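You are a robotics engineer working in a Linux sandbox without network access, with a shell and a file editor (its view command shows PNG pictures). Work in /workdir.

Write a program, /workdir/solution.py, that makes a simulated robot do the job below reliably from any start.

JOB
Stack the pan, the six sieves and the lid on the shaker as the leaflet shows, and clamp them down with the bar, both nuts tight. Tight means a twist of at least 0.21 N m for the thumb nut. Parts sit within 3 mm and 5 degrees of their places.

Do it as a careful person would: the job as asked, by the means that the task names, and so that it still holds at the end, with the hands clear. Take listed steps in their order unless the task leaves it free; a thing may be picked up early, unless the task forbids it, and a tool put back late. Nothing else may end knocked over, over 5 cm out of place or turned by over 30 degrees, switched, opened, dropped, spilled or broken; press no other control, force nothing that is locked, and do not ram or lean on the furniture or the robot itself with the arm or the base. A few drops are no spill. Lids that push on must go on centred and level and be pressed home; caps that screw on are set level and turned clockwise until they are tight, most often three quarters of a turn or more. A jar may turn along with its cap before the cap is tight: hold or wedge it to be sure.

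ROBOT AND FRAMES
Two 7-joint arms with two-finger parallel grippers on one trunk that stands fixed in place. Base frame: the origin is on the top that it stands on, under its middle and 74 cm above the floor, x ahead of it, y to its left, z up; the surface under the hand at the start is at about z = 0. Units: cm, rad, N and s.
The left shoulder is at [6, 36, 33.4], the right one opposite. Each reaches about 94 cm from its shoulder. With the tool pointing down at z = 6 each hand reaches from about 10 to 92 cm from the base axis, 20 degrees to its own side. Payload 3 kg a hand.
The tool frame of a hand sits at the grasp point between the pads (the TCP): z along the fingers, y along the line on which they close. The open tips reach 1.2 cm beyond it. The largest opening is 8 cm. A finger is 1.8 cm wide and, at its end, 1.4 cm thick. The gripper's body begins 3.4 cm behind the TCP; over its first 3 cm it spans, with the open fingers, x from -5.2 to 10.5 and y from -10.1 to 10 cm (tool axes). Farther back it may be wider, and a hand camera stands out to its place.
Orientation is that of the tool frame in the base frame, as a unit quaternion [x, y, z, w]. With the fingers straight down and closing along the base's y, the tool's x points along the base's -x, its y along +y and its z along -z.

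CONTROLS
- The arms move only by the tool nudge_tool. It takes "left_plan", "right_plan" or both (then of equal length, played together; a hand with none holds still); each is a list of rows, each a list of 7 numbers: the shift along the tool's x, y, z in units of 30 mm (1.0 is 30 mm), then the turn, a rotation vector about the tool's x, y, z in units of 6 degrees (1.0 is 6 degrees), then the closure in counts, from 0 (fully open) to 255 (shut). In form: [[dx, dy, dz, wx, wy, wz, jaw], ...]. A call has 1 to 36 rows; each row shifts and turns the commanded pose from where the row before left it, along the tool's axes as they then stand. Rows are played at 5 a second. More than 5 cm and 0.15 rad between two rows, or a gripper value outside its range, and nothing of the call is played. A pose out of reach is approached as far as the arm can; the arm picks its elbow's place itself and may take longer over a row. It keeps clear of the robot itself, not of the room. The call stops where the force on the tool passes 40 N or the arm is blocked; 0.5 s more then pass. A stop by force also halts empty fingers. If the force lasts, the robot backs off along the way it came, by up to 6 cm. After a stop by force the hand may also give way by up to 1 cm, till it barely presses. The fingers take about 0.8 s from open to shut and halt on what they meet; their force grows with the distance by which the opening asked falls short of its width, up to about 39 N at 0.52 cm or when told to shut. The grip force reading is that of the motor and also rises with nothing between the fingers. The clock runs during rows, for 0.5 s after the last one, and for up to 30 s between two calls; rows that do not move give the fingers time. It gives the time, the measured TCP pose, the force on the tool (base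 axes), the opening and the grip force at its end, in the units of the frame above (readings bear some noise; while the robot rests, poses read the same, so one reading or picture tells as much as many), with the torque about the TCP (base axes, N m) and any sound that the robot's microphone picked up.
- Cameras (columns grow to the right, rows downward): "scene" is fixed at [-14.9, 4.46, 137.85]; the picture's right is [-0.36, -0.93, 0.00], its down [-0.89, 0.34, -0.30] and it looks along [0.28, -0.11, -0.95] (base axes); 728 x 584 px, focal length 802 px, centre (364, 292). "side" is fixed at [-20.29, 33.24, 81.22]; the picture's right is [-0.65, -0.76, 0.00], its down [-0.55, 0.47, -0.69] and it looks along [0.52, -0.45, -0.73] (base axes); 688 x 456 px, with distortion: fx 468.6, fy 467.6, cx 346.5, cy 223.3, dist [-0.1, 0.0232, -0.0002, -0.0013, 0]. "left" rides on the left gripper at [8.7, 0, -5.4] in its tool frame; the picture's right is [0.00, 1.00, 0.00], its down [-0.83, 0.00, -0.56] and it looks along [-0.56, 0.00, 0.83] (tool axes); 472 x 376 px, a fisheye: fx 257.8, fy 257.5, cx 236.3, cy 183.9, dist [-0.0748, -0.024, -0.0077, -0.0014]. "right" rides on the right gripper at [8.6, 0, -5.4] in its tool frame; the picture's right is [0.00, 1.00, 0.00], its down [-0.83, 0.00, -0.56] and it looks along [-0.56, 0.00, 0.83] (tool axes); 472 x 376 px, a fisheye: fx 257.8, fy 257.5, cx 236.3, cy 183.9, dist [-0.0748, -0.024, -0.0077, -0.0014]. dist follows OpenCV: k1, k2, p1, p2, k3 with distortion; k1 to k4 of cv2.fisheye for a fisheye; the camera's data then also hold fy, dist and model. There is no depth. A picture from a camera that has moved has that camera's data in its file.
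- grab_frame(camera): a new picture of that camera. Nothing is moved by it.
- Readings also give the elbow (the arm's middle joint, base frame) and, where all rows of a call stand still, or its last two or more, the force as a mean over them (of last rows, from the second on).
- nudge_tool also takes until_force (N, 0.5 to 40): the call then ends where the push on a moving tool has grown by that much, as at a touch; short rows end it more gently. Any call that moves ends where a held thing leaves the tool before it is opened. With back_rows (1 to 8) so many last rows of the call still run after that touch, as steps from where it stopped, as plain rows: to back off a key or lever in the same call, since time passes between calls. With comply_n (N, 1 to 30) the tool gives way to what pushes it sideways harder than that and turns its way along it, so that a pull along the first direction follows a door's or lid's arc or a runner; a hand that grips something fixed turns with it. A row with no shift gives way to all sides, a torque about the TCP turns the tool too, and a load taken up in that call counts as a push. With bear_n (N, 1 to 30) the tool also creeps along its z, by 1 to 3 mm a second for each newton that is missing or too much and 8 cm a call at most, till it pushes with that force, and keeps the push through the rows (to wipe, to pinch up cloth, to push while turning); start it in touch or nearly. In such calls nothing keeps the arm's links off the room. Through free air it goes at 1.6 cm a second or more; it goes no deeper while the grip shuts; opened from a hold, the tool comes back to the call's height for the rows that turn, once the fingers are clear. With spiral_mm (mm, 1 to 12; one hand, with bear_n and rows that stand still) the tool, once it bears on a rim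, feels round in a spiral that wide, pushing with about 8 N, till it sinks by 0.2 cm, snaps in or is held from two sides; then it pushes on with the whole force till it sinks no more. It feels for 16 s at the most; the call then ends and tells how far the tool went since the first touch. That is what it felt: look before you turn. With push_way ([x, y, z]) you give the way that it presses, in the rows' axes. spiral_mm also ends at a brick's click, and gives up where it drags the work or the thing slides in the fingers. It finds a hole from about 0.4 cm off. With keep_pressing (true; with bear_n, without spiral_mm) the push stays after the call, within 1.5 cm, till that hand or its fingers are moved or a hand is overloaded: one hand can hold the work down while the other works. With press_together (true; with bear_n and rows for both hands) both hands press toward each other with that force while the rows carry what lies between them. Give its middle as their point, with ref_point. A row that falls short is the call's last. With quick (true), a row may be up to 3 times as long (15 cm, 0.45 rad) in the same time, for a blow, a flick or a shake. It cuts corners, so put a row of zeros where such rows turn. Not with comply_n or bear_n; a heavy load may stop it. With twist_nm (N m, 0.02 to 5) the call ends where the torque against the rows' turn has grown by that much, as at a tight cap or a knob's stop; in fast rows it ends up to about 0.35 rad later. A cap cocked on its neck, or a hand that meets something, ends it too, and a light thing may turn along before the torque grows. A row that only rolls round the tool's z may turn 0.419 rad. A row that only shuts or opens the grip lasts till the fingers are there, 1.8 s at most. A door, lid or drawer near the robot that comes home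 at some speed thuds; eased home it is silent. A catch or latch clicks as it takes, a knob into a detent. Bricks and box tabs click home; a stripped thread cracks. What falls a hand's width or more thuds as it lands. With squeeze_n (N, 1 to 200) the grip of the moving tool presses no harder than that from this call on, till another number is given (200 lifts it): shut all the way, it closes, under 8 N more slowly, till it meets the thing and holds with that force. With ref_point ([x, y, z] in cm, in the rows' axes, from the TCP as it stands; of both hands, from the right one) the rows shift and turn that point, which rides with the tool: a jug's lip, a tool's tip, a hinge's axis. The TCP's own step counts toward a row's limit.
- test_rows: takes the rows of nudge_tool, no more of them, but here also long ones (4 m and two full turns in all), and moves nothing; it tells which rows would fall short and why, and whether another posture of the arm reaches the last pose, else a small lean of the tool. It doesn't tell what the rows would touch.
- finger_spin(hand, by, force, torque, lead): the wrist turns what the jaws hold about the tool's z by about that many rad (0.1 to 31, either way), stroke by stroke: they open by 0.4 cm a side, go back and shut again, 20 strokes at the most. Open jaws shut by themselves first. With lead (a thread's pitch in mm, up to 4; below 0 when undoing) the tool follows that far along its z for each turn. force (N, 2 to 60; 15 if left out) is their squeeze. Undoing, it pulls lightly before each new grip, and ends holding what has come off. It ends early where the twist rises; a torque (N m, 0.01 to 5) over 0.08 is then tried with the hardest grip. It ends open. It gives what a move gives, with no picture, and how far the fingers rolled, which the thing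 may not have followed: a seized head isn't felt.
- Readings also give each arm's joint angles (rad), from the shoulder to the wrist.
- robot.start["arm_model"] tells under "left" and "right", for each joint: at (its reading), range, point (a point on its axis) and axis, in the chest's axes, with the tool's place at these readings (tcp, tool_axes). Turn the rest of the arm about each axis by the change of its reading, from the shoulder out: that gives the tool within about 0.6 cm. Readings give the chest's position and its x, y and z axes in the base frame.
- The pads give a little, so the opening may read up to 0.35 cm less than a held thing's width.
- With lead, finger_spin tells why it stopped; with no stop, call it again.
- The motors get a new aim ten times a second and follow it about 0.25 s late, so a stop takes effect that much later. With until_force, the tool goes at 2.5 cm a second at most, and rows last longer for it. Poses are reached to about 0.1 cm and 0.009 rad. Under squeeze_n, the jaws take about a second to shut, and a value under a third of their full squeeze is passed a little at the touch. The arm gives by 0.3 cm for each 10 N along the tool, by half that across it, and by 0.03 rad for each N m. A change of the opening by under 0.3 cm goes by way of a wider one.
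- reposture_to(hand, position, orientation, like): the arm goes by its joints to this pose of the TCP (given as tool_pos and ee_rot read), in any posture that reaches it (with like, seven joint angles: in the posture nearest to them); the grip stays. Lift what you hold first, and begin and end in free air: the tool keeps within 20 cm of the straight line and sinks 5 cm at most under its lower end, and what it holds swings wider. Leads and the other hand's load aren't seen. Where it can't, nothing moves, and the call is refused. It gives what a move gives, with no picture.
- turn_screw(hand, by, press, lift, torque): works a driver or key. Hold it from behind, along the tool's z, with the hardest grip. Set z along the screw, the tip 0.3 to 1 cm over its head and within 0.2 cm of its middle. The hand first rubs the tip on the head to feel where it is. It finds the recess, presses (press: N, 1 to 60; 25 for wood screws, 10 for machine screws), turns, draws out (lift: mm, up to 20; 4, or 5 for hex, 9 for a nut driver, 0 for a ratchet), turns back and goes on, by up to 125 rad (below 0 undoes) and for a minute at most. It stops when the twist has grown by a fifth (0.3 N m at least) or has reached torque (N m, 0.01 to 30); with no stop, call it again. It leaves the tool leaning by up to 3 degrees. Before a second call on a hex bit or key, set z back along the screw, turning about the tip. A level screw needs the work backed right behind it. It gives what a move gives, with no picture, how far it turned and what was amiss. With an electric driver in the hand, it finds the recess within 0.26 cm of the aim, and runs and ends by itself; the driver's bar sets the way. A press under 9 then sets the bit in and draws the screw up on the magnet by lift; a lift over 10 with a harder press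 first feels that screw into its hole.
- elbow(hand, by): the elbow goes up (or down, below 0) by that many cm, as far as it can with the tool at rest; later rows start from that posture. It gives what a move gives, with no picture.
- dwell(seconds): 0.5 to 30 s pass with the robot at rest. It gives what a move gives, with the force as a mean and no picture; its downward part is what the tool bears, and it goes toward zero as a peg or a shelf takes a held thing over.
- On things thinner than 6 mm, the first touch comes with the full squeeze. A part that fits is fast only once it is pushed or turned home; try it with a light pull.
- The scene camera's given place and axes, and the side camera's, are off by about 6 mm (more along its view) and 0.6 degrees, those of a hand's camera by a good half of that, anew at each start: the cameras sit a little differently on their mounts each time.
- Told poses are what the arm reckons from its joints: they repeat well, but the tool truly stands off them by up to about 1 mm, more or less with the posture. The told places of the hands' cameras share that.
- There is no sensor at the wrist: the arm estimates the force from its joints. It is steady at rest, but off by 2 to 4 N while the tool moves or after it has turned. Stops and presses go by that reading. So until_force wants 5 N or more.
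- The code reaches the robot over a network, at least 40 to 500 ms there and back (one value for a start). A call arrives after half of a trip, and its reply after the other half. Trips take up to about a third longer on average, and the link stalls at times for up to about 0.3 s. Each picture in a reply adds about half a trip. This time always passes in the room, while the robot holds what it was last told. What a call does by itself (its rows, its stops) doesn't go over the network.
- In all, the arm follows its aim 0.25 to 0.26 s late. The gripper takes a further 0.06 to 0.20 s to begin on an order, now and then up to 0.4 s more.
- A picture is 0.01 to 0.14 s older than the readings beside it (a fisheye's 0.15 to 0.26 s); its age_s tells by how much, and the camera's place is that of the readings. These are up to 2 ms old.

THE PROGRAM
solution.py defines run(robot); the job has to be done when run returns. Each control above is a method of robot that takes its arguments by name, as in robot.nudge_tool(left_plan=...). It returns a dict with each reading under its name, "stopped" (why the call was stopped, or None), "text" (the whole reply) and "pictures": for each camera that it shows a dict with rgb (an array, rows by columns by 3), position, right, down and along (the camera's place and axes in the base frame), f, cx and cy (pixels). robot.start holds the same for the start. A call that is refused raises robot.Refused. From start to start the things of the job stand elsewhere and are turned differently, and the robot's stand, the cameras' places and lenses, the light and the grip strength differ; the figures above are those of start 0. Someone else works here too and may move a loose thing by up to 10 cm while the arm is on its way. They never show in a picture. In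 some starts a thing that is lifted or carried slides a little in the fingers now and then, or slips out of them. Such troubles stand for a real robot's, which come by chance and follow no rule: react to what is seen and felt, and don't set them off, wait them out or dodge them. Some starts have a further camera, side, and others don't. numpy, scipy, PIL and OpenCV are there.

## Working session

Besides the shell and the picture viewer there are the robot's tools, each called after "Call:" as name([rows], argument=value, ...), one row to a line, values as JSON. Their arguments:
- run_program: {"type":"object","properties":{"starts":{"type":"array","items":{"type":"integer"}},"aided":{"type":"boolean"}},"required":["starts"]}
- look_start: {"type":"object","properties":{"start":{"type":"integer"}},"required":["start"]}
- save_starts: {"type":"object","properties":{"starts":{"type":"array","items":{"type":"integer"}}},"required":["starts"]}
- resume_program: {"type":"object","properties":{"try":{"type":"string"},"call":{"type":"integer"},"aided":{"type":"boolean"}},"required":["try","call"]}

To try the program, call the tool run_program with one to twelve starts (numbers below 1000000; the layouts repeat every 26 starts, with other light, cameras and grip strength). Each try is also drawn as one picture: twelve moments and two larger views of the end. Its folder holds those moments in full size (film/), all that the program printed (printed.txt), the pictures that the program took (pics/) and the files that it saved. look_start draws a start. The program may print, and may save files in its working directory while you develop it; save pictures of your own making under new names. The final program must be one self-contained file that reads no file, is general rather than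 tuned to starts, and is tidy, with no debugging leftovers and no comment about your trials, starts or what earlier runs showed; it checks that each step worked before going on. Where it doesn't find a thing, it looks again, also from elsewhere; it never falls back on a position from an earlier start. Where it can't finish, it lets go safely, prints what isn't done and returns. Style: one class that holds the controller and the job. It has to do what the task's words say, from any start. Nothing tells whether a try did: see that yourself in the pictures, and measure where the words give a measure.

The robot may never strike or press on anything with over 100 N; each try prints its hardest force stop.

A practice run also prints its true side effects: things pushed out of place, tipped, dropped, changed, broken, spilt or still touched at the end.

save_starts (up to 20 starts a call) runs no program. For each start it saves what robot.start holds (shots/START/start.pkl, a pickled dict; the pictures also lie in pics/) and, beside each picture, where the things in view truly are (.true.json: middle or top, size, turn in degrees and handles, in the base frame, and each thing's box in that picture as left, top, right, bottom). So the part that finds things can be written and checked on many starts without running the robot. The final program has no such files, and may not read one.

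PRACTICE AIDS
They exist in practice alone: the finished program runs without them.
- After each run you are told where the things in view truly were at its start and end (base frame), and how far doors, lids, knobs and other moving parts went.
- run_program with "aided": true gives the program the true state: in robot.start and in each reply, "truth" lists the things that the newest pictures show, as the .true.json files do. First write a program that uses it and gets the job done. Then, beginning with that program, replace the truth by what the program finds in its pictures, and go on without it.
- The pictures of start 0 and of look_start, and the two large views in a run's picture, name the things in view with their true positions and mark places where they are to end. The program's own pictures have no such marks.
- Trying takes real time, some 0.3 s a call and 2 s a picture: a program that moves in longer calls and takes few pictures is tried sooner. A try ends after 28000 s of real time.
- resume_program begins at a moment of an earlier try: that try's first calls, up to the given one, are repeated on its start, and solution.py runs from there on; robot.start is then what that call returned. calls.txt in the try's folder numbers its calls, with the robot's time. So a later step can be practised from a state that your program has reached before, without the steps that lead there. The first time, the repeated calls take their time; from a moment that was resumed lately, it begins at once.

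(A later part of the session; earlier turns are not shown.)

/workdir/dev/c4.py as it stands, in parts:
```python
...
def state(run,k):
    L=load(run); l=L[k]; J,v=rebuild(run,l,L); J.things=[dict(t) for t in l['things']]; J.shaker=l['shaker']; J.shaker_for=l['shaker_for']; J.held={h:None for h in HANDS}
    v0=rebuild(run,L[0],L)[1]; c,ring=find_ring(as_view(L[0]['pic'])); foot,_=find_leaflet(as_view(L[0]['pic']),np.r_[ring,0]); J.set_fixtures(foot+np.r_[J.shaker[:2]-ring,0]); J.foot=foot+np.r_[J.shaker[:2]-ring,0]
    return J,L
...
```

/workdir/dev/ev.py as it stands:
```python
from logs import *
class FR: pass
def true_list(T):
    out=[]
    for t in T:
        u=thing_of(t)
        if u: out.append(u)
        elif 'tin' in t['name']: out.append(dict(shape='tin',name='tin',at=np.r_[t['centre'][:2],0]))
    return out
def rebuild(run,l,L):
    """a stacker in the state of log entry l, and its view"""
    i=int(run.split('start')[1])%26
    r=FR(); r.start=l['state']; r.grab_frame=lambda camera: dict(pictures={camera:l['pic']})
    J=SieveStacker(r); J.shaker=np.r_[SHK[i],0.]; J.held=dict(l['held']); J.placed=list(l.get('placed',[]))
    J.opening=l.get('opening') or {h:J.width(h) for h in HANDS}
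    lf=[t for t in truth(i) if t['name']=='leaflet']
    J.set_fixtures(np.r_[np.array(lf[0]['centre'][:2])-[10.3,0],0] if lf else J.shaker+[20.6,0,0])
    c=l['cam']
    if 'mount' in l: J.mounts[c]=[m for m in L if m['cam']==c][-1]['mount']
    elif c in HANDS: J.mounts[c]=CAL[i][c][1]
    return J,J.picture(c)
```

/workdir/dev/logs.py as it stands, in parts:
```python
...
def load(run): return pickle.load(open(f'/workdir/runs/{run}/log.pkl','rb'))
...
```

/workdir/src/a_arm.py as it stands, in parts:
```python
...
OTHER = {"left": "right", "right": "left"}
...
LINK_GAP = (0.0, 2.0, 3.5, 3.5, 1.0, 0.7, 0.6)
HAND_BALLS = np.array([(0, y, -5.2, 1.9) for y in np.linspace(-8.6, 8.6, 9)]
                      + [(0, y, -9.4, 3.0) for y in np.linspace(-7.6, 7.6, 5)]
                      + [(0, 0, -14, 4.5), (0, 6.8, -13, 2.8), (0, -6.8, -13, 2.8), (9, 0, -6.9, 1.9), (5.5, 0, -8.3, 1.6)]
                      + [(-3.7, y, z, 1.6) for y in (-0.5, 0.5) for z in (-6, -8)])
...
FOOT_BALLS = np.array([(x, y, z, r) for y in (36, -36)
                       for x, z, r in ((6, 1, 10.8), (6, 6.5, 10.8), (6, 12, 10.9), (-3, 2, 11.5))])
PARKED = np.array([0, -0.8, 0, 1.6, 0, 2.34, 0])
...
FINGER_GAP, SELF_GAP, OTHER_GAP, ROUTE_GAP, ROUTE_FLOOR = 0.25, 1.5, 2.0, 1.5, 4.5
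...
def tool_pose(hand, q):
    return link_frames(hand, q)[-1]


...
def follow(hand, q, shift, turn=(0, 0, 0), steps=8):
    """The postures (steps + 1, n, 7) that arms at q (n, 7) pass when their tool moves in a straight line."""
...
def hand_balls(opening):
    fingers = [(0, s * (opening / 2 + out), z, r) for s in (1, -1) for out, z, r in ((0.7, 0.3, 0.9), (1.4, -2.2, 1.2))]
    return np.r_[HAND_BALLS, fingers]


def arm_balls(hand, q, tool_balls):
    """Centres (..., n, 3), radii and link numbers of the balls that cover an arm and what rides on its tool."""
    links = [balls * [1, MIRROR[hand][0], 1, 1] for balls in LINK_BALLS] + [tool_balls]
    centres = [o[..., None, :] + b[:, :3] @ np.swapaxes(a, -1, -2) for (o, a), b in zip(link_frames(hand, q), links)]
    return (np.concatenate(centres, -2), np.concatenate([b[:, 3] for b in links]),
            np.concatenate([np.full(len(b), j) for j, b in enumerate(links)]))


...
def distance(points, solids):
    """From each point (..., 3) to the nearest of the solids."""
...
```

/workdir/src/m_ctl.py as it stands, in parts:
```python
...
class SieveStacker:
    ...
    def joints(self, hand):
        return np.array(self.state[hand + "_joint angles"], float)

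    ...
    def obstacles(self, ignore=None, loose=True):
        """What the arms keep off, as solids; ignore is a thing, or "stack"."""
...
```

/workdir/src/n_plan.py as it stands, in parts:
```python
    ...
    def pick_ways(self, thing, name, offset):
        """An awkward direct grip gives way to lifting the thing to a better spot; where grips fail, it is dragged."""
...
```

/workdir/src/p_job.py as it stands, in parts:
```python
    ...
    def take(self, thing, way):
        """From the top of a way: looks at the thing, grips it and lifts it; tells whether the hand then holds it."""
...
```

Call:
run_program(starts=[78,80,81,82,83,84,85,86,87,88,92,95])

```text
start 78: the program ran to its end; ended at 1145 s after 428 calls; force stops 0; side effects: none; picture: runs/046_start78/film.png
truly, at the start (base frame, cm): catch pan middle [32.6, -46.8, 1.4], turned -172.0 degrees; purple sieve middle [17.5, -12.7, 1.3], turned -68.0 degrees; blue sieve middle [20.3, 15.0, 1.3], turned -123.0 degrees; green sieve middle [21.5, -46.0, 1.3], turned -158.0 degrees; yellow sieve middle [45.4, -12.8, 1.3], turned 29.0 degrees; orange sieve middle [32.2, 19.5, 1.3], turned -123.0 degrees; red sieve middle [27.7, -27.1, 1.3], turned -140.0 degrees; sieve lid middle [45.6, -23.9, 1.6], turned 29.0 degrees; clamp bar middle [39.6, 6.9, 0.6], turned -14.0 degrees; thumb nut middle [17.4, -30.1, 0.9], turned 142.0 degrees; thumb nut middle [57.3, -34.3, 0.9], turned 40.0 degrees; iron powder tin middle [65.0, -53.5, 4.5], turned -96.0 degrees; leaflet middle [61.9, -7.8, 13.3], turned -91.0 degrees; bronze powder tin middle [66.0, -64.0, 4.5], turned -81.0 degrees; flanged bronze bush middle [37.0, -74.9, 1.7], turned -90.0 degrees
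truly, at the end (base frame, cm): catch pan middle [31.0, -8.6, 6.8], turned -16.0 degrees; purple sieve middle [31.0, -8.5, 8.9], turned -122.0 degrees; blue sieve middle [30.9, -8.5, 10.9], turned 173.0 degrees; green sieve middle [30.9, -8.5, 12.9], turned -146.0 degrees; yellow sieve middle [30.9, -8.5, 14.9], turned -142.0 degrees; orange sieve middle [31.0, -8.6, 16.9], turned -100.0 degrees; red sieve middle [30.9, -8.7, 18.9], turned -160.0 degrees; sieve lid middle [31.0, -8.6, 21.1], turned 68.0 degrees; clamp bar middle [31.0, -8.6, 21.5], turned 90.0 degrees; thumb nut middle [31.0, -2.3, 23.0], turned 46.0 degrees; thumb nut middle [31.0, -14.7, 23.0], turned 167.0 degrees
DROP 72 nudge [17.6, -12.67, 9.1]
The sieve slipped out of the left hand.
NOTAKE purple 73; FALLEN ok sieve [ 17.5 -12.7   1.2] tilt 1 0.65 pic 23
NOTAKE blue 122; NOTAKE blue 125; FELT 167 2 True [ 0.22 -0.02  0.07]
NOTAKE yellow 178; ASIDE yellow 188
SLID red 253 [-0.02  0.    0.42] [-0. -0.  0.]
ASIDE bar 291
ASIDE nut 329
ASIDE nut 345
NUT True [18, 18, 2] [0.5]
NUT True [17, 17, 3] [0.5]
The stack is built and clamped.
clock 1145 calls 428 pics 81 cpu 167

start 80: the program ran to its end; ended at 1047 s after 362 calls; force stops 0; side effects: none; picture: runs/046_start80/film.png
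truly, at the start (base frame, cm): catch pan middle [22.0, -40.7, 1.4], turned -21.0 degrees; purple sieve middle [16.2, 4.9, 1.3], turned 74.0 degrees; blue sieve middle [20.9, 22.2, 1.3], turned -38.0 degrees; green sieve middle [27.7, -28.6, 1.3], turned 179.0 degrees; yellow sieve middle [34.9, 32.9, 1.3], turned -171.0 degrees; orange sieve middle [31.8, 14.8, 1.3], turned 87.0 degrees; red sieve middle [13.7, -6.8, 1.3], turned 106.0 degrees; sieve lid middle [18.5, -23.8, 1.6], turned -110.0 degrees; clamp bar middle [41.7, 3.3, 0.6], turned -174.0 degrees; thumb nut middle [47.7, -17.3, 0.9], turned 112.0 degrees; thumb nut middle [33.4, -47.3, 0.9], turned 120.0 degrees; leaflet middle [61.9, -6.5, 13.3], turned -90.0 degrees; iron powder tin middle [65.0, -53.5, 4.5], turned -96.0 degrees; bar rest middle [43.0, 15.0, 0.7], turned -90.0 degrees
truly, at the end (base frame, cm): catch pan middle [31.0, -8.5, 6.8], turned 118.0 degrees; purple sieve middle [31.0, -8.5, 8.9], turned 6.0 degrees; blue sieve middle [31.0, -8.4, 10.9], turned -16.0 degrees; green sieve middle [31.0, -8.4, 12.9], turned 170.0 degrees; yellow sieve middle [31.0, -8.5, 14.9], turned -60.0 degrees; orange sieve middle [31.0, -8.4, 16.9], turned 48.0 degrees; red sieve middle [31.0, -8.5, 18.9], turned 160.0 degrees; sieve lid middle [31.0, -8.5, 21.2], turned -71.0 degrees; clamp bar middle [30.9, -8.4, 21.5], turned 90.0 degrees; thumb nut middle [31.0, -2.3, 23.0], turned 90.0 degrees; thumb nut middle [31.0, -14.7, 23.0], turned 151.0 degrees
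NOREACH fetch 37
ASIDE pan 54
SLID pan 56 [-0.4  -0.    0.19] [ 0.  0. -0.]
SLID pan 74 [ 0.28 -0.   -0.02] [-0.  1.  0.]
FELT 89 5 True [ 0.   -0.16  0.12]
FELT 276 5 False [-0.15 -0.08  0.04]
NUT True [17, 17, 6] [0.5]
NUT True [17, 17, 4] [0.5]
The stack is built and clamped.
clock 1047 calls 362 pics 60 cpu 111

start 81: the program ran to its end; ended at 1021 s after 335 calls; force stops 0; side effects: none; picture: runs/046_start81/film.png
truly, at the start (base frame, cm): catch pan middle [28.7, -29.4, 1.4], turned 22.0 degrees; purple sieve middle [17.2, 9.0, 1.3], turned -44.0 degrees; blue sieve middle [27.0, 31.1, 1.3], turned 97.0 degrees; green sieve middle [44.3, -38.2, 1.3], turned 101.0 degrees; yellow sieve middle [44.6, 9.3, 1.3], turned -92.0 degrees; orange sieve middle [27.8, 21.1, 1.3], turned 76.0 degrees; red sieve middle [45.1, -16.9, 1.3], turned 66.0 degrees; sieve lid middle [17.5, -22.1, 1.6], turned 105.0 degrees; clamp bar middle [41.8, 35.7, 0.6], turned 151.0 degrees; thumb nut middle [18.7, -8.8, 0.9], turned -78.0 degrees; thumb nut middle [43.4, -4.7, 0.9], turned -52.0 degrees; leaflet middle [61.5, -11.2, 13.3], turned -87.0 degrees; bar rest middle [43.0, 20.0, 0.7], turned -90.0 degrees
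truly, at the end (base frame, cm): catch pan middle [31.0, -3.4, 6.8], turned -104.0 degrees; purple sieve middle [31.0, -3.4, 8.9], turned 10.0 degrees; blue sieve middle [31.0, -3.5, 10.9], turned 96.0 degrees; green sieve middle [30.9, -3.5, 12.9], turned 166.0 degrees; yellow sieve middle [30.9, -3.6, 14.9], turned -117.0 degrees; orange sieve middle [30.9, -3.6, 16.9], turned 67.0 degrees; red sieve middle [30.9, -3.5, 18.9], turned 119.0 degrees; sieve lid middle [30.9, -3.5, 21.2], turned 141.0 degrees; clamp bar middle [31.0, -3.4, 21.5], turned 89.0 degrees; thumb nut middle [31.0, 2.7, 23.0], turned -91.0 degrees; thumb nut middle [31.0, -9.7, 23.0], turned -49.0 degrees
NUT True [20, 20, 10] [0.5]
ASIDE nut 275
DROP 291 nudge [40.97, -23.42, 29.61]
SOUND 291 ['head pan, tilt: [-0.061, 1.148]', 'heard: thud']
The nut slipped out of the left hand.
NOTAKE nut 291; FALLEN ok nut [ 41.  -23.5   0.9] tilt 0 0.67 pic 62
NUT True [20, 18] [0.5]
The stack is built and clamped.
clock 1021 calls 335 pics 66 cpu 135

start 82: the program ran to its end; ended at 948 s after 345 calls; force stops 0; side effects: none; picture: runs/046_start82/film.png
truly, at the start (base frame, cm): catch pan middle [40.5, -22.8, 1.4], turned -67.0 degrees; purple sieve middle [17.9, 8.7, 1.3], turned 122.0 degrees; blue sieve middle [45.6, 5.3, 1.3], turned 78.0 degrees; green sieve middle [18.1, -25.4, 1.3], turned 36.0 degrees; yellow sieve middle [29.5, 22.2, 1.3], turned 144.0 degrees; orange sieve middle [7.2, 13.5, 1.3], turned -2.0 degrees; red sieve middle [29.5, -20.6, 1.3], turned 49.0 degrees; sieve lid middle [40.0, -40.1, 1.6], turned -123.0 degrees; clamp bar middle [49.7, 29.1, 0.6], turned -7.0 degrees; thumb nut middle [22.8, -32.7, 0.9], turned 2.0 degrees; thumb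 nut middle [52.6, -29.9, 0.9], turned 125.0 degrees; bar rest middle [43.0, 20.0, 0.7], turned -90.0 degrees; leaflet middle [61.9, -3.5, 13.3], turned -90.0 degrees
truly, at the end (base frame, cm): catch pan middle [31.0, -3.6, 6.8], turned 20.0 degrees; purple sieve middle [30.9, -3.6, 8.9], turned 176.0 degrees; blue sieve middle [30.9, -3.7, 10.9], turned 39.0 degrees; green sieve middle [30.9, -3.6, 12.9], turned 102.0 degrees; yellow sieve middle [30.9, -3.6, 14.9], turned -178.0 degrees; orange sieve middle [30.8, -3.5, 16.9], turned -68.0 degrees; red sieve middle [30.9, -3.5, 18.9], turned 40.0 degrees; sieve lid middle [31.0, -3.5, 21.2], turned -43.0 degrees; clamp bar middle [31.1, -3.4, 21.5], turned -90.0 degrees; thumb nut middle [31.0, -9.7, 23.0], turned -129.0 degrees; thumb nut middle [31.0, 2.7, 23.0], turned 133.0 degrees
LIMIT 110
FELT 235 2 True [ 0.19 -0.04  0.55]
NUT True [17, 17, 6] [0.4]
ASIDE nut 300
NUT True [19, 19, 10] [0.5]
The stack is built and clamped.
clock 948 calls 345 pics 60 cpu 110

start 83: the program ran to its end; ended at 1224 s after 393 calls; force stops 0; side effects: none; picture: runs/046_start83/film.png
truly, at the start (base frame, cm): catch pan middle [25.3, -27.3, 1.4], turned 83.0 degrees; purple sieve middle [32.4, 14.3, 1.3], turned 77.0 degrees; blue sieve middle [30.0, 24.7, 1.3], turned -3.0 degrees; green sieve middle [44.6, -11.6, 1.3], turned 64.0 degrees; yellow sieve middle [42.3, 29.0, 1.3], turned -31.0 degrees; orange sieve middle [17.2, 18.2, 1.3], turned 91.0 degrees; red sieve middle [11.8, 1.3, 1.3], turned 36.0 degrees; sieve lid middle [42.7, -39.0, 1.6], turned -23.0 degrees; clamp bar middle [46.5, 6.2, 1.8], turned -88.0 degrees; thumb nut middle [40.2, 1.6, 0.9], turned -112.0 degrees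; thumb nut middle [46.1, -23.3, 0.9], turned 136.0 degrees; leaflet middle [61.7, -0.9, 13.3], turned -91.0 degrees; bar rest middle [44.8, 12.5, 0.7], turned -98.0 degrees
truly, at the end (base frame, cm): catch pan middle [31.0, -3.5, 6.8], turned 162.0 degrees; purple sieve middle [31.0, -3.4, 8.9], turned 83.0 degrees; blue sieve middle [31.0, -3.4, 10.9], turned 66.0 degrees; green sieve middle [30.9, -3.3, 12.9], turned 104.0 degrees; yellow sieve middle [30.9, -3.4, 14.9], turned 20.0 degrees; orange sieve middle [30.9, -3.3, 16.9], turned 52.0 degrees; red sieve middle [30.9, -3.4, 18.9], turned 173.0 degrees; sieve lid middle [30.9, -3.5, 21.1], turned 87.0 degrees; clamp bar middle [31.0, -3.5, 21.6], turned -90.0 degrees; thumb nut middle [31.0, -9.7, 23.0], turned 36.0 degrees; thumb nut middle [31.0, 2.7, 23.0], turned 130.0 degrees
FELT 66 4 True [-0.07  0.18 -0.03]
NOTAKE green 121; ASIDE red 195
DROP 232 nudge [42.58, -39.0, 9.77]
The lid slipped out of the right hand.
NOTAKE lid 233; FALLEN ok lid [ 42.9 -38.9   1.7] tilt 1 0.59 pic 52
NOTAKE bar 265; ASIDE bar 277
NUT True [20, 19] [0.5]
DROP 346 nudge [40.22, 1.54, 26.67]
The nut slipped out of the left hand.
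NOTAKE nut 346; FALLEN ok nut [40.6 14.6  1. ] tilt 3 0.65 pic 74
NUT True [19, 19, 13] [0.5]
The stack is built and clamped.
clock 1224 calls 393 pics 78 cpu 165

start 84: the program ran to its end; ended at 1011 s after 387 calls; force stops 0; side effects: none; picture: runs/046_start84/film.png
truly, at the start (base frame, cm): catch pan middle [30.1, -43.3, 1.4], turned -55.0 degrees; purple sieve middle [12.0, 21.1, 1.3], turned -91.0 degrees; blue sieve middle [20.6, 10.7, 1.3], turned -55.0 degrees; green sieve middle [20.3, -20.1, 1.3], turned -9.0 degrees; yellow sieve middle [46.1, 4.1, 1.3], turned -160.0 degrees; orange sieve middle [32.8, 12.7, 1.3], turned 51.0 degrees; red sieve middle [38.0, -23.2, 1.3], turned -70.0 degrees; sieve lid middle [48.9, -37.2, 1.6], turned 28.0 degrees; clamp bar middle [38.9, 29.9, 1.6], turned -25.0 degrees; thumb nut middle [17.0, -2.0, 0.9], turned 25.0 degrees; thumb nut middle [28.0, -27.0, 0.9], turned 144.0 degrees; leaflet middle [61.9, -3.5, 13.3], turned -90.0 degrees; iron powder tin middle [65.0, -48.5, 4.5], turned -96.0 degrees; bronze powder tin middle [66.0, -59.0, 4.5], turned -81.0 degrees
truly, at the end (base frame, cm): catch pan middle [31.0, -3.4, 6.8], turned 78.0 degrees; purple sieve middle [30.9, -3.4, 8.9], turned -137.0 degrees; blue sieve middle [30.9, -3.4, 10.9], turned -162.0 degrees; green sieve middle [30.9, -3.5, 12.9], turned 102.0 degrees; yellow sieve middle [30.8, -3.5, 14.9], turned 176.0 degrees; orange sieve middle [30.8, -3.5, 16.9], turned 72.0 degrees; red sieve middle [30.8, -3.5, 18.9], turned -4.0 degrees; sieve lid middle [30.9, -3.4, 21.2], turned 67.0 degrees; clamp bar middle [31.0, -3.4, 21.5], turned -91.0 degrees; thumb nut middle [31.0, -9.7, 23.0], turned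 89.0 degrees; thumb nut middle [31.0, 2.7, 23.0], turned -102.0 degrees
ASIDE pan 48
NOTAKE pan 65; ASIDE purple 98
FELT 320 10 False [-0.05 -0.03  1.05]
NUT True [20, 20, 2] [0.5]
FELT 365 4 True [-0.    0.08  0.05]
NUT True [19, 19, 9] [0.5]
The stack is built and clamped.
clock 1011 calls 387 pics 65 cpu 123

start 85: the program ran to its end; ended at 305 s after 141 calls; force stops 0; side effects: none; picture: runs/046_start85/film.png
truly, at the start (base frame, cm): catch pan middle [17.3, -26.7, 1.4], turned -8.0 degrees; purple sieve middle [3.9, 16.9, 1.3], turned 28.0 degrees; blue sieve middle [45.6, 20.6, 1.3], turned 163.0 degrees; green sieve middle [15.4, 0.7, 1.3], turned 30.0 degrees; yellow sieve middle [29.3, 23.6, 1.3], turned 23.0 degrees; orange sieve middle [17.2, 12.5, 1.3], turned 7.0 degrees; red sieve middle [23.3, -10.7, 1.3], turned 53.0 degrees; sieve lid middle [49.9, -21.1, 1.6], turned 88.0 degrees; clamp bar middle [45.5, 36.0, 1.8], turned 81.0 degrees; thumb nut middle [36.4, -8.7, 0.9], turned 19.0 degrees; thumb nut middle [39.8, -16.6, 0.9], turned 70.0 degrees; leaflet middle [61.9, 6.5, 13.3], turned -90.0 degrees; bar rest middle [43.0, 30.7, 0.7], turned -91.0 degrees
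truly, at the end (base frame, cm): catch pan middle [31.0, 6.4, 6.9], turned 47.0 degrees; purple sieve middle [3.9, 16.9, 1.3], turned 28.0 degrees; blue sieve middle [45.6, 20.6, 1.3], turned 163.0 degrees; green sieve middle [15.4, 0.7, 1.3], turned 30.0 degrees; yellow sieve middle [29.3, 23.6, 1.3], turned 23.0 degrees; orange sieve middle [17.2, 12.5, 1.3], turned 7.0 degrees; red sieve middle [23.3, -10.7, 1.3], turned 53.0 degrees; sieve lid middle [49.9, -21.1, 1.6], turned 88.0 degrees; clamp bar middle [45.5, 36.0, 1.8], turned 81.0 degrees; thumb nut middle [36.4, -8.7, 0.9], turned 19.0 degrees; thumb nut middle [39.8, -16.6, 0.9], turned 70.0 degrees
LIMIT 46
ASIDE pan 49
SLID pan 69 [ 0.   -0.    0.61] [-0. -0.  0.]
FELT 81 4 True [-0.05  0.13  0.07]
NOTAKE purple 95; NOTAKE purple 97; NOTAKE purple 99; NOTAKE purple 101; NOTAKE purple 103; NOTAKE purple 105; Stopped: the purple was not found within reach. Not done: purple, blue, green, yellow, orange, red, lid, bar, nut, nut.
clock 305 calls 141 pics 42 cpu 117

start 86: the program ran to its end; ended at 1069 s after 336 calls; force stops 0; side effects: none; picture: runs/046_start86/film.png
truly, at the start (base frame, cm): catch pan middle [25.5, -31.7, 1.4], turned 167.0 degrees; purple sieve middle [20.7, -2.9, 1.3], turned -10.0 degrees; blue sieve middle [19.8, 13.3, 1.3], turned 79.0 degrees; green sieve middle [19.8, -19.6, 1.3], turned -156.0 degrees; yellow sieve middle [48.3, 37.0, 1.3], turned 142.0 degrees; orange sieve middle [43.7, 4.9, 1.3], turned -9.0 degrees; red sieve middle [45.4, -12.7, 1.3], turned 80.0 degrees; sieve lid middle [44.9, -25.6, 1.6], turned -170.0 degrees; clamp bar middle [35.0, 27.4, 1.5], turned 142.0 degrees; thumb nut middle [41.7, -2.7, 0.9], turned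 -90.0 degrees; thumb nut middle [34.7, -13.1, 0.9], turned -140.0 degrees; leaflet middle [60.8, 7.0, 13.3], turned -90.0 degrees; bar rest middle [28.0, 33.8, 0.7], turned -53.0 degrees
truly, at the end (base frame, cm): catch pan middle [30.9, 6.5, 6.8], turned -127.0 degrees; purple sieve middle [30.9, 6.5, 8.9], turned -64.0 degrees; blue sieve middle [30.9, 6.6, 10.9], turned 133.0 degrees; green sieve middle [30.9, 6.6, 12.9], turned -88.0 degrees; yellow sieve middle [30.9, 6.5, 14.9], turned 115.0 degrees; orange sieve middle [30.9, 6.5, 16.9], turned 12.0 degrees; red sieve middle [30.9, 6.5, 18.9], turned 12.0 degrees; sieve lid middle [30.9, 6.5, 21.2], turned -134.0 degrees; clamp bar middle [30.9, 6.5, 21.5], turned 90.0 degrees; thumb nut middle [31.0, 0.3, 23.0], turned -128.0 degrees; thumb nut middle [31.0, 12.7, 23.0], turned -116.0 degrees
NOTAKE pan 46; SLID green 122 [-0.09 -0.    0.59] [0. 0. 0.]
ASIDE orange 159
NOTAKE bar 235; NUT True [18, 18, 2] [0.5]
NUT True [19, 19, 16] [0.5]
The stack is built and clamped.
clock 1069 calls 336 pics 67 cpu 125

start 87: the program ran to its end; ended at 1246 s after 443 calls; force stops 0; side effects: none; picture: runs/046_start87/film.png
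truly, at the start (base frame, cm): catch pan middle [53.9, -30.9, 1.4], turned -73.0 degrees; purple sieve middle [13.4, 8.7, 1.3], turned -52.0 degrees; blue sieve middle [24.0, 35.0, 1.3], turned -169.0 degrees; green sieve middle [43.8, -17.3, 1.3], turned -38.0 degrees; yellow sieve middle [16.2, 21.1, 1.3], turned -54.0 degrees; orange sieve middle [33.2, 17.3, 1.3], turned -35.0 degrees; red sieve middle [35.0, -27.3, 1.3], turned -129.0 degrees; sieve lid middle [43.2, -3.9, 1.6], turned 89.0 degrees; clamp bar middle [44.2, 28.0, 0.6], turned -9.0 degrees; thumb nut middle [15.3, -6.1, 0.9], turned -83.0 degrees; thumb nut middle [32.6, -18.8, 0.9], turned -51.0 degrees; bar rest middle [43.0, 20.0, 0.7], turned -90.0 degrees; leaflet middle [60.5, -0.7, 13.3], turned -92.0 degrees
truly, at the end (base frame, cm): catch pan middle [31.0, -3.5, 6.8], turned -66.0 degrees; purple sieve middle [31.0, -3.6, 8.9], turned -121.0 degrees; blue sieve middle [31.0, -3.5, 10.9], turned 83.0 degrees; green sieve middle [31.0, -3.5, 12.9], turned 25.0 degrees; yellow sieve middle [30.9, -3.5, 14.9], turned -115.0 degrees; orange sieve middle [30.9, -3.4, 16.9], turned -114.0 degrees; red sieve middle [31.0, -3.4, 18.9], turned -164.0 degrees; sieve lid middle [31.0, -3.5, 21.1], turned 138.0 degrees; clamp bar middle [31.0, -3.5, 21.5], turned 90.0 degrees; thumb nut middle [31.0, -9.7, 23.0], turned -125.0 degrees; thumb nut middle [31.0, 2.7, 23.0], turned -103.0 degrees
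DROP 90 nudge [26.0, 31.44, 7.73]
The sieve slipped out of the right hand.
NOTAKE blue 91; FALLEN ok sieve [25.  33.2  1.3] tilt 1 0.66 pic 27
NOTAKE blue 104; NOTAKE blue 115; DROP 132 nudge [27.92, 30.21, 8.09]
The sieve slipped out of the right hand.
NOTAKE blue 132; FALLEN ok sieve [28.8 31.2  1.3] tilt 1 0.57 pic 43
ASIDE yellow 195
SLID yellow 215 [0.03 0.   0.4 ] [-0.  0. -0.]
DROP 231 nudge [33.21, 17.33, 9.09]
The sieve slipped out of the right hand.
NOTAKE orange 232; FALLEN ok sieve [33.2 17.4  1.4] tilt 1 0.64 pic 64
ASIDE lid 293
ASIDE bar 330
NUT True [17, 17, 4] [0.5]
FELT 421 5 True [ 0.04 -0.02  0.04]
NUT True [17, 17, 6] [0.5]
The stack is built and clamped.
clock 1246 calls 443 pics 94 cpu 223

start 88: the program ran to its end; ended at 1055 s after 343 calls; force stops 0; side effects: none; picture: runs/046_start88/film.png
truly, at the start (base frame, cm): catch pan middle [38.6, -9.8, 1.4], turned 7.0 degrees; purple sieve middle [44.2, 1.1, 1.3], turned 41.0 degrees; blue sieve middle [22.3, 20.1, 1.3], turned 121.0 degrees; green sieve middle [45.6, 16.9, 1.3], turned 147.0 degrees; yellow sieve middle [5.7, 19.6, 1.3], turned 32.0 degrees; orange sieve middle [38.4, 45.9, 1.3], turned -28.0 degrees; red sieve middle [36.7, -30.4, 1.3], turned -25.0 degrees; sieve lid middle [14.2, -0.7, 1.6], turned 136.0 degrees; clamp bar middle [52.6, 39.0, 0.6], turned 67.0 degrees; thumb nut middle [8.8, -10.9, 0.9], turned 89.0 degrees; thumb nut middle [49.3, -18.0, 0.9], turned 12.0 degrees; leaflet middle [61.9, 6.5, 13.3], turned -90.0 degrees; iron powder tin middle [65.0, -38.5, 4.5], turned -96.0 degrees
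truly, at the end (base frame, cm): catch pan middle [31.0, 6.4, 6.8], turned -23.0 degrees; purple sieve middle [31.0, 6.4, 8.9], turned 17.0 degrees; blue sieve middle [31.0, 6.4, 10.9], turned 88.0 degrees; green sieve middle [31.1, 6.4, 12.9], turned -72.0 degrees; yellow sieve middle [31.0, 6.5, 14.9], turned 44.0 degrees; orange sieve middle [31.1, 6.5, 16.9], turned -37.0 degrees; red sieve middle [31.1, 6.5, 18.9], turned 0.0 degrees; sieve lid middle [31.1, 6.5, 21.1], turned 161.0 degrees; clamp bar middle [31.1, 6.5, 21.5], turned 90.0 degrees; thumb nut middle [31.0, 0.3, 23.0], turned 159.0 degrees; thumb nut middle [31.0, 12.7, 23.0], turned -21.0 degrees
ASIDE yellow 136
NUT True [17, 17, 6] [0.45]
NUT True [18, 18, 12] [0.45]
The stack is built and clamped.
clock 1055 calls 343 pics 60 cpu 110

start 92: the program ran to its end; ended at 1160 s after 419 calls; force stops 0; side effects: none; picture: runs/046_start92/film.png
truly, at the start (base frame, cm): catch pan middle [12.7, -21.6, 1.4], turned -123.0 degrees; purple sieve middle [15.6, 26.9, 1.3], turned -165.0 degrees; blue sieve middle [25.3, 34.0, 1.3], turned -69.0 degrees; green sieve middle [11.6, -3.8, 1.3], turned 10.0 degrees; yellow sieve middle [12.1, 9.9, 1.3], turned -94.0 degrees; orange sieve middle [42.1, 14.4, 1.3], turned -130.0 degrees; red sieve middle [40.5, -5.6, 1.3], turned 96.0 degrees; sieve lid middle [31.4, -13.0, 1.6], turned -138.0 degrees; clamp bar middle [34.5, 44.2, 0.6], turned 164.0 degrees; thumb nut middle [50.4, -13.1, 0.9], turned 127.0 degrees; thumb nut middle [55.9, -11.6, 0.9], turned 96.0 degrees; bar rest middle [43.0, 30.0, 0.7], turned -90.0 degrees; leaflet middle [59.8, 15.4, 13.3], turned -87.0 degrees
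truly, at the end (base frame, cm): catch pan middle [31.0, 6.5, 6.8], turned -65.0 degrees; purple sieve middle [31.0, 6.4, 8.9], turned -65.0 degrees; blue sieve middle [30.9, 6.4, 10.9], turned -86.0 degrees; green sieve middle [30.9, 6.5, 12.9], turned 110.0 degrees; yellow sieve middle [31.0, 6.5, 14.9], turned -178.0 degrees; orange sieve middle [30.9, 6.5, 16.9], turned -33.0 degrees; red sieve middle [30.9, 6.5, 18.9], turned 65.0 degrees; sieve lid middle [30.9, 6.5, 21.2], turned -159.0 degrees; clamp bar middle [31.0, 6.5, 21.6], turned 90.0 degrees; thumb nut middle [31.0, 12.7, 23.0], turned 92.0 degrees; thumb nut middle [31.0, 0.3, 23.0], turned -176.0 degrees
ASIDE pan 50
SLID pan 52 [-0.02  0.    0.51] [-0. -0.  0.]
FELT 79 3 True [-0.12  0.1   0.12]
ASIDE purple 98
SLID purple 119 [-0.02  0.    0.38] [-0. -0.  0.]
ASIDE green 157
SLID green 159 [-0.18 -0.    0.46] [-0. -2. -0.]
DROP 240 nudge [40.31, -5.48, 9.14]
The sieve slipped out of the right hand.
NOTAKE red 241; FALLEN ok sieve [40.3 -5.5  1.3] tilt 1 0.61 pic 52
FELT 280 4 False [ 0.   -0.    0.58]
NUT True [20, 20, 7] [0.5]
ASIDE nut 375
NUT True [17, 18, 3] [0.5]
The stack is built and clamped.
clock 1160 calls 419 pics 75 cpu 156

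start 95: the program ran to its end; ended at 1138 s after 416 calls; force stops 0; side effects: none; picture: runs/046_start95/film.png
truly, at the start (base frame, cm): catch pan middle [36.9, -33.2, 1.4], turned 106.0 degrees; purple sieve middle [34.9, 12.5, 1.3], turned 34.0 degrees; blue sieve middle [16.9, 24.2, 1.3], turned 37.0 degrees; green sieve middle [17.3, -23.1, 1.3], turned 15.0 degrees; yellow sieve middle [35.5, 32.8, 1.3], turned -126.0 degrees; orange sieve middle [14.0, 9.2, 1.3], turned -7.0 degrees; red sieve middle [44.2, -11.6, 1.3], turned -98.0 degrees; sieve lid middle [15.5, -6.9, 1.6], turned -111.0 degrees; clamp bar middle [51.9, 27.2, 0.6], turned 7.0 degrees; thumb nut middle [33.4, -14.2, 0.9], turned -112.0 degrees; thumb nut middle [50.1, -30.8, 0.9], turned -120.0 degrees; leaflet middle [59.2, -4.6, 13.3], turned -91.0 degrees; iron powder tin middle [65.0, -48.5, 4.5], turned -96.0 degrees
truly, at the end (base frame, cm): catch pan middle [31.0, -3.5, 6.8], turned 175.0 degrees; purple sieve middle [31.0, -3.5, 8.9], turned 28.0 degrees; blue sieve middle [31.0, -3.5, 10.9], turned 0.0 degrees; green sieve middle [31.0, -3.5, 12.9], turned 66.0 degrees; yellow sieve middle [31.0, -3.5, 14.9], turned -162.0 degrees; orange sieve middle [31.0, -3.5, 16.9], turned -44.0 degrees; red sieve middle [31.0, -3.5, 18.9], turned -126.0 degrees; sieve lid middle [30.9, -3.5, 21.1], turned -27.0 degrees; clamp bar middle [31.0, -3.5, 21.5], turned -90.0 degrees; thumb nut middle [31.0, -9.7, 23.0], turned -111.0 degrees; thumb nut middle [31.0, 2.7, 23.0], turned 176.0 degrees
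ASIDE blue 93
DROP 94 repos [34.31, 17.15, 27.19]
SOUND 94 ['head pan, tilt: [-0.014, 1.129]', 'heard: thud', 'stopped (right hand): the held thing left the tool; the commanded pose is now the measured one']
The sieve slipped out of the right hand.
NOREACH set_aside 94
FALLEN ok sieve [27.9 16.4  1.3] tilt 1 0.58 pic 27
DROP 205 repos [31.9, -3.74, 30.43]
SOUND 205 ['head pan, tilt: [-0.014, 1.129]', 'heard: thud', 'stopped (right hand): the held thing left the tool; the commanded pose is now the measured one']
The sieve slipped out of the right hand.
NOREACH seat 205
FALLEN WRONG sieve [37.3 -4.6  7.4] tilt 43 0.28 pic 50
FALLEN ok sieve [ 42.4 -11.3   1.3] tilt 0 0.63 pic 53
DROP 285 nudge [50.0, 27.01, 29.49]
SOUND 285 ['head pan, tilt: [-0.014, 1.129]', 'heard: thud']
The bar slipped out of the left hand.
NOTAKE bar 285; NUT True [17, 17, 4] [0.5]
ASIDE nut 363
SLID nut 387 [-0.06  0.    0.89] [-0.  2.  0.]
NUT True [18, 18, 1] [0.5]
The stack is built and clamped.
clock 1138 calls 416 pics 81 cpu 191
```

```bash
cd /workdir/runs; sed -n '/FIND purple/,$p' 046_start85/moves.txt | cut -c1-260 | head -90; grep -B6 -A3 "LIMIT" 046_start85/moves.txt 046_start82/moves.txt | cut -c1-330; grep -c leant 046*/moves.txt
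```

```text
FIND purple purple[ 3.8 16.5] {None: np.float64(0.0), 'purple': np.float64(0.9316154208525179)} 0
87 repos l [40.81, 6.41, 41.05] w 7.15 F [0.3, 0.6, 1.4] t175 dt3.1 dq0.01  
88 repos l [39.72, 29.67, 60.54] w 7.15 F [1.3, 0.4, 1.2] t177 dt2.2 dq0.05  
89 repos l [19.64, 35.98, 73.33] w 7.15 F [1.6, 1.9, 0.2] t179 dt2.0 dq0.00  
90 repos r [37.12, -3.28, 49.54] w 7.0 F [-1.0, -1.5, 0.1] t181 dt2.1 dq0.02  
91 repos r [12.4, 11.49, 16.09] w 7.0 F [-0.4, -1.9, -2.3] t183 dt2.0 dq0.14  
REACH fetch ('right', array([ 3.76, 16.55,  2.1 ]), 'lean', -15, False, array([ 8.66, -5.  , 14.  ]), np.float64(3.7)) cpu 1.7
92 PIC 20 right take
   note + [] - []
93 nudge r [7.29, 14.75, 7.77] w 7.7 F [-0.2, -0.7, -1.0] t187 dt3.5  
94 PIC 21 right examine
   note + [] - []
EXAMINE True purple[ 3.9 16.8] [ 3.88 16.85  0.  ] 
95 nudge r [12.38, 11.55, 16.06] w 7.7 F [-0.7, -0.1, -2.0] t190 dt3.6  
TAKE purple False
!! NOTAKE purple
FIND purple purple[ 3.9 16.8] {None: np.float64(0.0), 'purple': np.float64(0.9316154208525179)} 1
96 repos r [12.53, 11.82, 16.06] w 7.7 F [-0.6, -1.3, -1.8] t192 dt2.1 dq0.17  
REACH fetch ('right', array([ 3.88, 16.85,  2.1 ]), 'lean', -15, False, array([ 8.66, -5.  , 14.  ]), np.float64(2.8)) cpu 1.2
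97 PIC 22 right take
   note + [] - []
TAKE purple False
!! NOTAKE purple
FIND purple purple[ 3.9 16.8] {None: np.float64(0.0), 'purple': np.float64(0.9316154208525179)} 2
98 repos r [12.52, 11.82, 16.07] w 7.7 F [-0.1, -1.9, -2.0] t197 dt5.0 dq0.17  
REACH fetch ('right', array([ 3.88, 16.85,  2.1 ]), 'lean', -15, False, array([ 8.66, -5.  , 14.  ]), np.float64(2.8)) cpu 1.3
99 PIC 23 right take
   note + [] - []
TAKE purple False
!! NOTAKE purple
FIND purple purple[ 3.9 16.8] {None: np.float64(0.0), 'purple': np.float64(0.9316154208525179)} 3
100 repos r [12.52, 11.82, 16.07] w 7.7 F [-0.7, -1.7, -2.0] t202 dt5.0 dq0.17  
REACH fetch ('right', array([ 3.88, 16.85,  2.1 ]), 'lean', -15, False, array([ 8.66, -5.  , 14.  ]), np.float64(2.8)) cpu 1.3
101 PIC 24 right take
   note + [] - []
TAKE purple False
!! NOTAKE purple
FIND purple purple[ 3.9 16.8] {None: np.float64(0.0), 'purple': np.float64(0.9316154208525179)} 4
102 repos r [12.52, 11.82, 16.07] w 7.7 F [-0.5, -1.7, -1.9] t207 dt5.1 dq0.17  
REACH fetch ('right', array([ 3.88, 16.85,  2.1 ]), 'lean', -15, False, array([ 8.66, -5.  , 14.  ]), np.float64(2.8)) cpu 1.4
103 PIC 25 right take
   note + [] - []
TAKE purple False
!! NOTAKE purple
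FIND purple purple[ 3.9 16.8] {None: np.float64(0.0), 'purple': np.float64(0.9316154208525179)} 5
104 repos r [12.52, 11.82, 16.07] w 7.7 F [-0.9, -0.9, -1.4] t212 dt4.9 dq0.17  
REACH fetch ('right', array([ 3.88, 16.85,  2.1 ]), 'lean', -15, False, array([ 8.66, -5.  , 14.  ]), np.float64(2.8)) cpu 1.4
105 PIC 26 right take
   note + [] - []
TAKE purple False
!! NOTAKE purple
106 repos r [37.4, -3.22, 49.31] w 7.7 F [-0.2, -0.2, -1.1] t217 dt4.3 dq0.02  
107 repos r [19.69, -36.0, 73.37] w 7.7 F [-1.3, -0.8, -1.2] t219 dt2.2 dq0.00  
108 PIC 27 scene searches
   note + [] - []
109 PIC 28 left searches
   note + [] - []
110 PIC 29 right searches
   note + [] - []
111 repos r [23.75, -2.27, 29.98] w 7.7 F [-1.0, -1.3, 0.6] t232 dt13.1 dq0.01  
REACH look_at ('right', array([23.75, -2.31, 30.  ]), 'lean', None, None, array([0., 0., 0.]), np.float64(4.4)) cpu 0.2
112 PIC 30 right look_at
   note + [] - []
113 repos r [37.15, -19.5, 30.01] w 7.7 F [-2.2, -2.2, -1.6] t237 dt5.0 dq0.01  
REACH look_at ('right', array([ 37.16, -19.44,  30.  ]), 'lean', None, None, array([0., 0., 0.]), np.float64(3.8)) cpu 0.2
114 PIC 31 right look_at
   note + [] - []
115 repos r [46.6, -19.4, 30.01] w 7.7 F [-1.5, -1.8, -0.6] t242 dt5.0 dq0.01  
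REACH look_at ('right', array([ 46.62, -19.44,  30.  ]), 'lean', None, None, array([0., 0., 0.]), np.float64(3.7)) cpu 0.2
116 PIC 32 right look_at
   note + [] - []
117 repos r [19.1, 10.61, 30.0] w 7.7 F [-1.2, -3.1, -0.8] t247 dt4.7 dq0.01  
REACH look_at ('right', array([19.16, 10.56, 30.  ]), 'lean', None, None, array([0., 0., 0.]), np.float64(4.0)) cpu 0.1
118 PIC 33 right look_at
   note + [] - []
119 repos r [30.93, 8.88, 30.0] w 7.7 F [0.1, -1.8, -0.4] t250 dt3.8 dq0.06  
REACH look_at ('right', array([30.89,  8.88, 30.  ]), 'lean', None, None, array([0., 0., 0.]), np.float64(3.9)) cpu 0.2
120 PIC 34 right look_at
   note + [] - []
121 repos r [46.63, 10.59, 29.99] w 7.7 F [-1.0, -2.3, -1.7] t255 dt4.5 dq0.01  
REACH look_at ('right', array([46.62, 10.56, 30.  ]), 'lean', None, None, array([0., 0., 0.]), np.float64(3.8)) cpu 0.2
122 PIC 35 right look_at
   note + [] - []
123 repos r [19.64, -36.02, 73.36] w 7.7 F [-0.4, -1.9, -2.3] t260 dt5.3 dq0.01  
124 repos l [43.04, 7.68, 59.37] w 7.15 F [1.0, -0.2, 0.2] t263 dt2.6 dq0.02  
125 repos l [23.84, -27.24, 29.97] w 7.15 F [0.7, -1.3, 1.7] t265 dt2.5 dq0.03  
REACH look_at ('left', array([ 23.75, -27.31,  30.  ]), 'lean', None, None, array([0., 0., 0.]), np.float64(4.6)) cpu 0.2
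126 PIC 36 left look_at
   note + [] - []
127 repos l [43.1, 7.68, 59.37] w 7.15 F [0.3, -1.5, 1.4] t270 dt4.2 dq0.00  
046_start85/moves.txt-43 nudge l [18.62, -23.28, 8.02] w 7.7 F [1.6, -0.7, 1.7] t105 dt4.0  
046_start85/moves.txt-44 PIC 14 left examine
046_start85/moves.txt-   note + [] - []
046_start85/moves.txt-EXAMINE True pan[ 17.4 -26.7] [ 17.36 -26.69   0.  ] 
046_start85/moves.txt-45 nudge l [18.06, -24.76, 5.13] w 7.7 F [1.4, -1.6, 2.5] t108 dt3.1  
046_start85/moves.txt-46 nudge l [17.44, -26.49, 2.62] w 7.7 F [0.1, 0.7, -0.1] t110 dt2.2  ["left hand out of reach, approached as far as the arm can: row 8 (row 8: the arm would meet the robot's body; short by 0.4 cm and 0.0 rad)"]
046_start85/moves.txt:!! LIMIT 46
046_start85/moves.txt-47 nudge l [17.45, -26.5, 2.63] w 5.79 F [0.4, 1.0, -0.5] t112 dt1.6  
046_start85/moves.txt-48 nudge l [18.83, -22.64, 8.23] w 5.79 F [-0.2, -0.2, -1.5] t113 dt1.4  
046_start85/moves.txt-49 nudge l [21.15, -17.01, 16.48] w 5.79 F [0.3, -0.1, -1.7] t114 dt1.2  
--
046_start82/moves.txt-107 nudge l [20.2, -22.07, 7.81] w 7.67 F [0.5, 0.7, 1.6] t207 dt3.5  
046_start82/moves.txt-108 PIC 26 left examine
046_start82/moves.txt-   note + [] - []
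046_start82/moves.txt-EXAMINE True green[ 18.  -25.7] [ 17.99 -25.72   0.  ] 
046_start82/moves.txt-109 nudge l [19.04, -23.92, 4.91] w 7.67 F [-1.1, -0.1, 0.9] t210 dt3.2  
046_start82/moves.txt-110 nudge l [18.14, -25.54, 2.43] w 7.67 F [1.4, 1.0, 0.2] t212 dt1.9  ["left hand out of reach, approached as far as the arm can: row 7 (row 7: the arm would meet the robot's body; short by 0.4 cm and 0.0 rad)"]
046_start82/moves.txt:!! LIMIT 110
046_start82/moves.txt-111 nudge l [18.14, -25.54, 2.38] w 5.87 F [1.6, 1.3, -0.6] t213 dt1.2  
046_start82/moves.txt-112 nudge l [20.15, -22.0, 8.08] w 5.87 F [1.3, 1.0, -0.1] t214 dt1.3  
046_start82/moves.txt-113 nudge l [23.33, -16.5, 16.3] w 5.87 F [1.0, 1.4, 0.0] t215 dt1.2  
046_start78/moves.txt:0
046_start80/moves.txt:0
046_start81/moves.txt:0
046_start82/moves.txt:0
046_start83/moves.txt:0
046_start84/moves.txt:0
046_start85/moves.txt:0
046_start86/moves.txt:0
046_start87/moves.txt:0
046_start88/moves.txt:0
046_start92/moves.txt:0
046_start95/moves.txt:0
```

```bash
cd /workdir/dev; cat c4.py | head -30; cat > d20.py <<'E'
from c4 import *
def why(J,h,path,S,tb):
    for q in path:
        c,r,l=arm_balls(h,q,tb); fing=np.arange(len(l))>=len(l)-len(tb)+len(HAND_BALLS)
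        room=np.minimum(distance(c,S),np.where(fing,np.inf,c[:,2]))-r-np.where(fing,FINGER_GAP,np.take(LINK_GAP,l)); room[l==0]=99; k=room.argmin()
        o,orr,ol=arm_balls(OTHER[h],PARKED,hand_balls(8)); D=np.linalg.norm(c[:,None]-o,axis=2)-r[:,None]-orr-OTHER_GAP; i,j=np.unravel_index(D.argmin(),D.shape)
        F=np.linalg.norm(c[:,None]-FOOT_BALLS[:,:3],axis=2)-r[:,None]-FOOT_BALLS[:,3]; F[l<3]=99; a,b=np.unravel_index(F.argmin(),F.shape)
        print(tool_pose(h,q)[0],q,'obst',room[k].round(1),l[k],c[k],'other',D.min().round(1),l[i],ol[j],'foot',F.min().round(1),l[a],a-len(l)+len(tb),c[a])
if __name__=='__main__':
    J,l=state('046_start85',22)[:2]
    t=[t for t in J.things if t['name']=='purple'][0]; w=next(J.pick_ways(t,'purple',0)); h=w['hand']
    print(w['top'],J.joints(h)); S=J.obstacles(t)
    why(J,h,follow(h,w['top'][None],-w['back'],steps=4)[:,0],S,hand_balls(7.7)); print()
    why(J,h,follow(h,J.joints(h)[None],-w['back'],steps=4)[:,0],S,hand_balls(7.7))
    for run,n in (('046_start85',46),('046_start82',110)):
        M=[m for m in pickle.load(open(f'/workdir/runs/{run}/moves.pkl','rb')) if m[0]==n][0]
        why(J,M[2],[np.array(M[4])],S,hand_balls(7.7))
E
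python d20.py
```

```text
from ev import *
def state(run,k):
    L=load(run); l=L[k]; J,v=rebuild(run,l,L); J.things=[dict(t) for t in l['things']]; J.shaker=l['shaker']; J.shaker_for=l['shaker_for']; J.held={h:None for h in HANDS}
    v0=rebuild(run,L[0],L)[1]; c,ring=find_ring(as_view(L[0]['pic'])); foot,_=find_leaflet(as_view(L[0]['pic']),np.r_[ring,0]); J.set_fixtures(foot+np.r_[J.shaker[:2]-ring,0]); J.foot=foot+np.r_[J.shaker[:2]-ring,0]
    return J,L
if __name__=='__main__':
  for run,k,name,off in (('030_start17',55,'nut',-6.2),('030_start18',63,'bar',0)):
    J,L=state(run,k); print(J.shaker,J.foot,[(t['name'],t['at'],round(np.degrees(np.arctan2(t['axes'][1,0],t['axes'][0,0]))),round(t['blur'],2)) for t in J.things])
    t=[t for t in J.things if t['name']==name][0]
    shape=t['shape']; leans,shifts,rolls=GRIPS[shape if shape in GRIPS else 'disc'][1]
    res=[]
    for lean,shift,spin,roll in product(np.radians(leans),shifts,np.radians((0,180) if shape=='bar' else range(0,360,10)),np.radians(rolls)):
        g=dict(load=held_as(shape,lean,shift),spin=spin,roll=roll); p,a=grip_pose(t,g); tb=hand_balls(SHAPES[shape]['opening']); b=p+tb[:,:3]@a.T
        S=J.obstacles(t); d=np.array([distance(b,[s])-tb[:,3] for s in S]); i,j=np.unravel_index(d.argmin(),d.shape)
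        res.append((d.min().round(2),round(np.degrees(lean)),shift,round(np.degrees(spin)),round(np.degrees(roll)),'solid',S[i][:6].round(1),'ball',tb[j]))
    for r in sorted(res,key=lambda r:-r[0])[:10]: print(*r)
[1.35 0.08 0.06 2.49 0.49 0.53 1.51] [1.19 0.08 0.22 2.5  0.47 0.52 1.52]
[12.54 11.85 16.1 ] [1.35 0.08 0.06 2.49 0.49 0.53 1.51] obst 3.0 4 [ 5.73  6.26 38.36] other 3.9 6 1 foot 10.2 6 8 [18.   18.62 21.12]
[10.37 13.1  12.6 ] [1.38 0.19 0.09 2.46 0.55 0.44 1.5 ] obst 1.5 4 [ 3.54  7.62 34.88] other 4.3 4 1 foot 6.9 6 8 [15.84 19.87 17.62]
[ 8.21 14.35  9.1 ] [1.4  0.31 0.12 2.42 0.59 0.35 1.49] obst 0.7 4 [ 1.36  8.95 31.4 ] other 3.4 4 1 foot 4.1 6 8 [13.67 21.12 14.12]
[ 6.04 15.6   5.6 ] [1.42 0.43 0.16 2.36 0.63 0.28 1.49] obst 0.5 4 [-0.81 10.22 27.9 ] other 3.0 5 1 foot 2.0 6 8 [11.51 22.37 10.62]
[ 3.88 16.85  2.1 ] [1.45 0.55 0.18 2.29 0.65 0.22 1.49] obst 0.3 4 [ 1.17  4.78 38.72] other 2.5 5 1 foot 0.1 6 8 [ 9.34 23.62  7.12]

[12.52 11.77 16.  ] [1.19 0.08 0.22 2.5  0.47 0.52 1.52] obst 2.9 4 [ 5.73  6.01 38.22] other 4.0 6 1 foot 10.2 6 8 [18.   18.54 21.01]
[10.36 13.02 12.5 ] [1.22 0.2  0.25 2.47 0.49 0.42 1.54] obst 1.2 4 [ 3.62  7.06 34.68] other 4.8 4 1 foot 6.9 6 8 [15.84 19.79 17.51]
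[ 8.2  14.27  9.  ] [1.25 0.32 0.26 2.43 0.49 0.33 1.56] obst 0.0 4 [ 1.52  8.06 31.13] other 4.3 4 1 foot 4.1 6 8 [13.67 21.04 14.01]
[ 6.03 15.52  5.5 ] [1.29 0.44 0.27 2.38 0.49 0.25 1.59] obst -0.5 4 [-0.56  9.02 27.57] other 3.1 5 1 foot 2.0 6 8 [11.51 22.29 10.51]
[ 3.86 16.77  2.  ] [1.34 0.56 0.27 2.31 0.48 0.18 1.62] obst -0.3 4 [-2.63  9.97 24.01] other 2.6 5 1 foot 0.2 6 8 [ 9.34 23.54  7.01]
[ 17.48 -26.52   2.64] [ 1.06  0.74  0.3   1.96 -0.27  0.32 -0.4 ] obst 4.0 6 [ 20.93 -16.97   7.69] other 1.8 5 1 foot 0.3 6 19 [ 16.15 -28.68   9.24]
[ 18.26 -25.54   2.44] [ 0.98  0.78  0.39  1.86 -0.5   0.61 -0.4 ] obst 5.1 6 [ 10.78 -21.27   7.61] other -0.1 5 1 foot 0.1 6 20 [ 15.96 -28.51  10.43]
```

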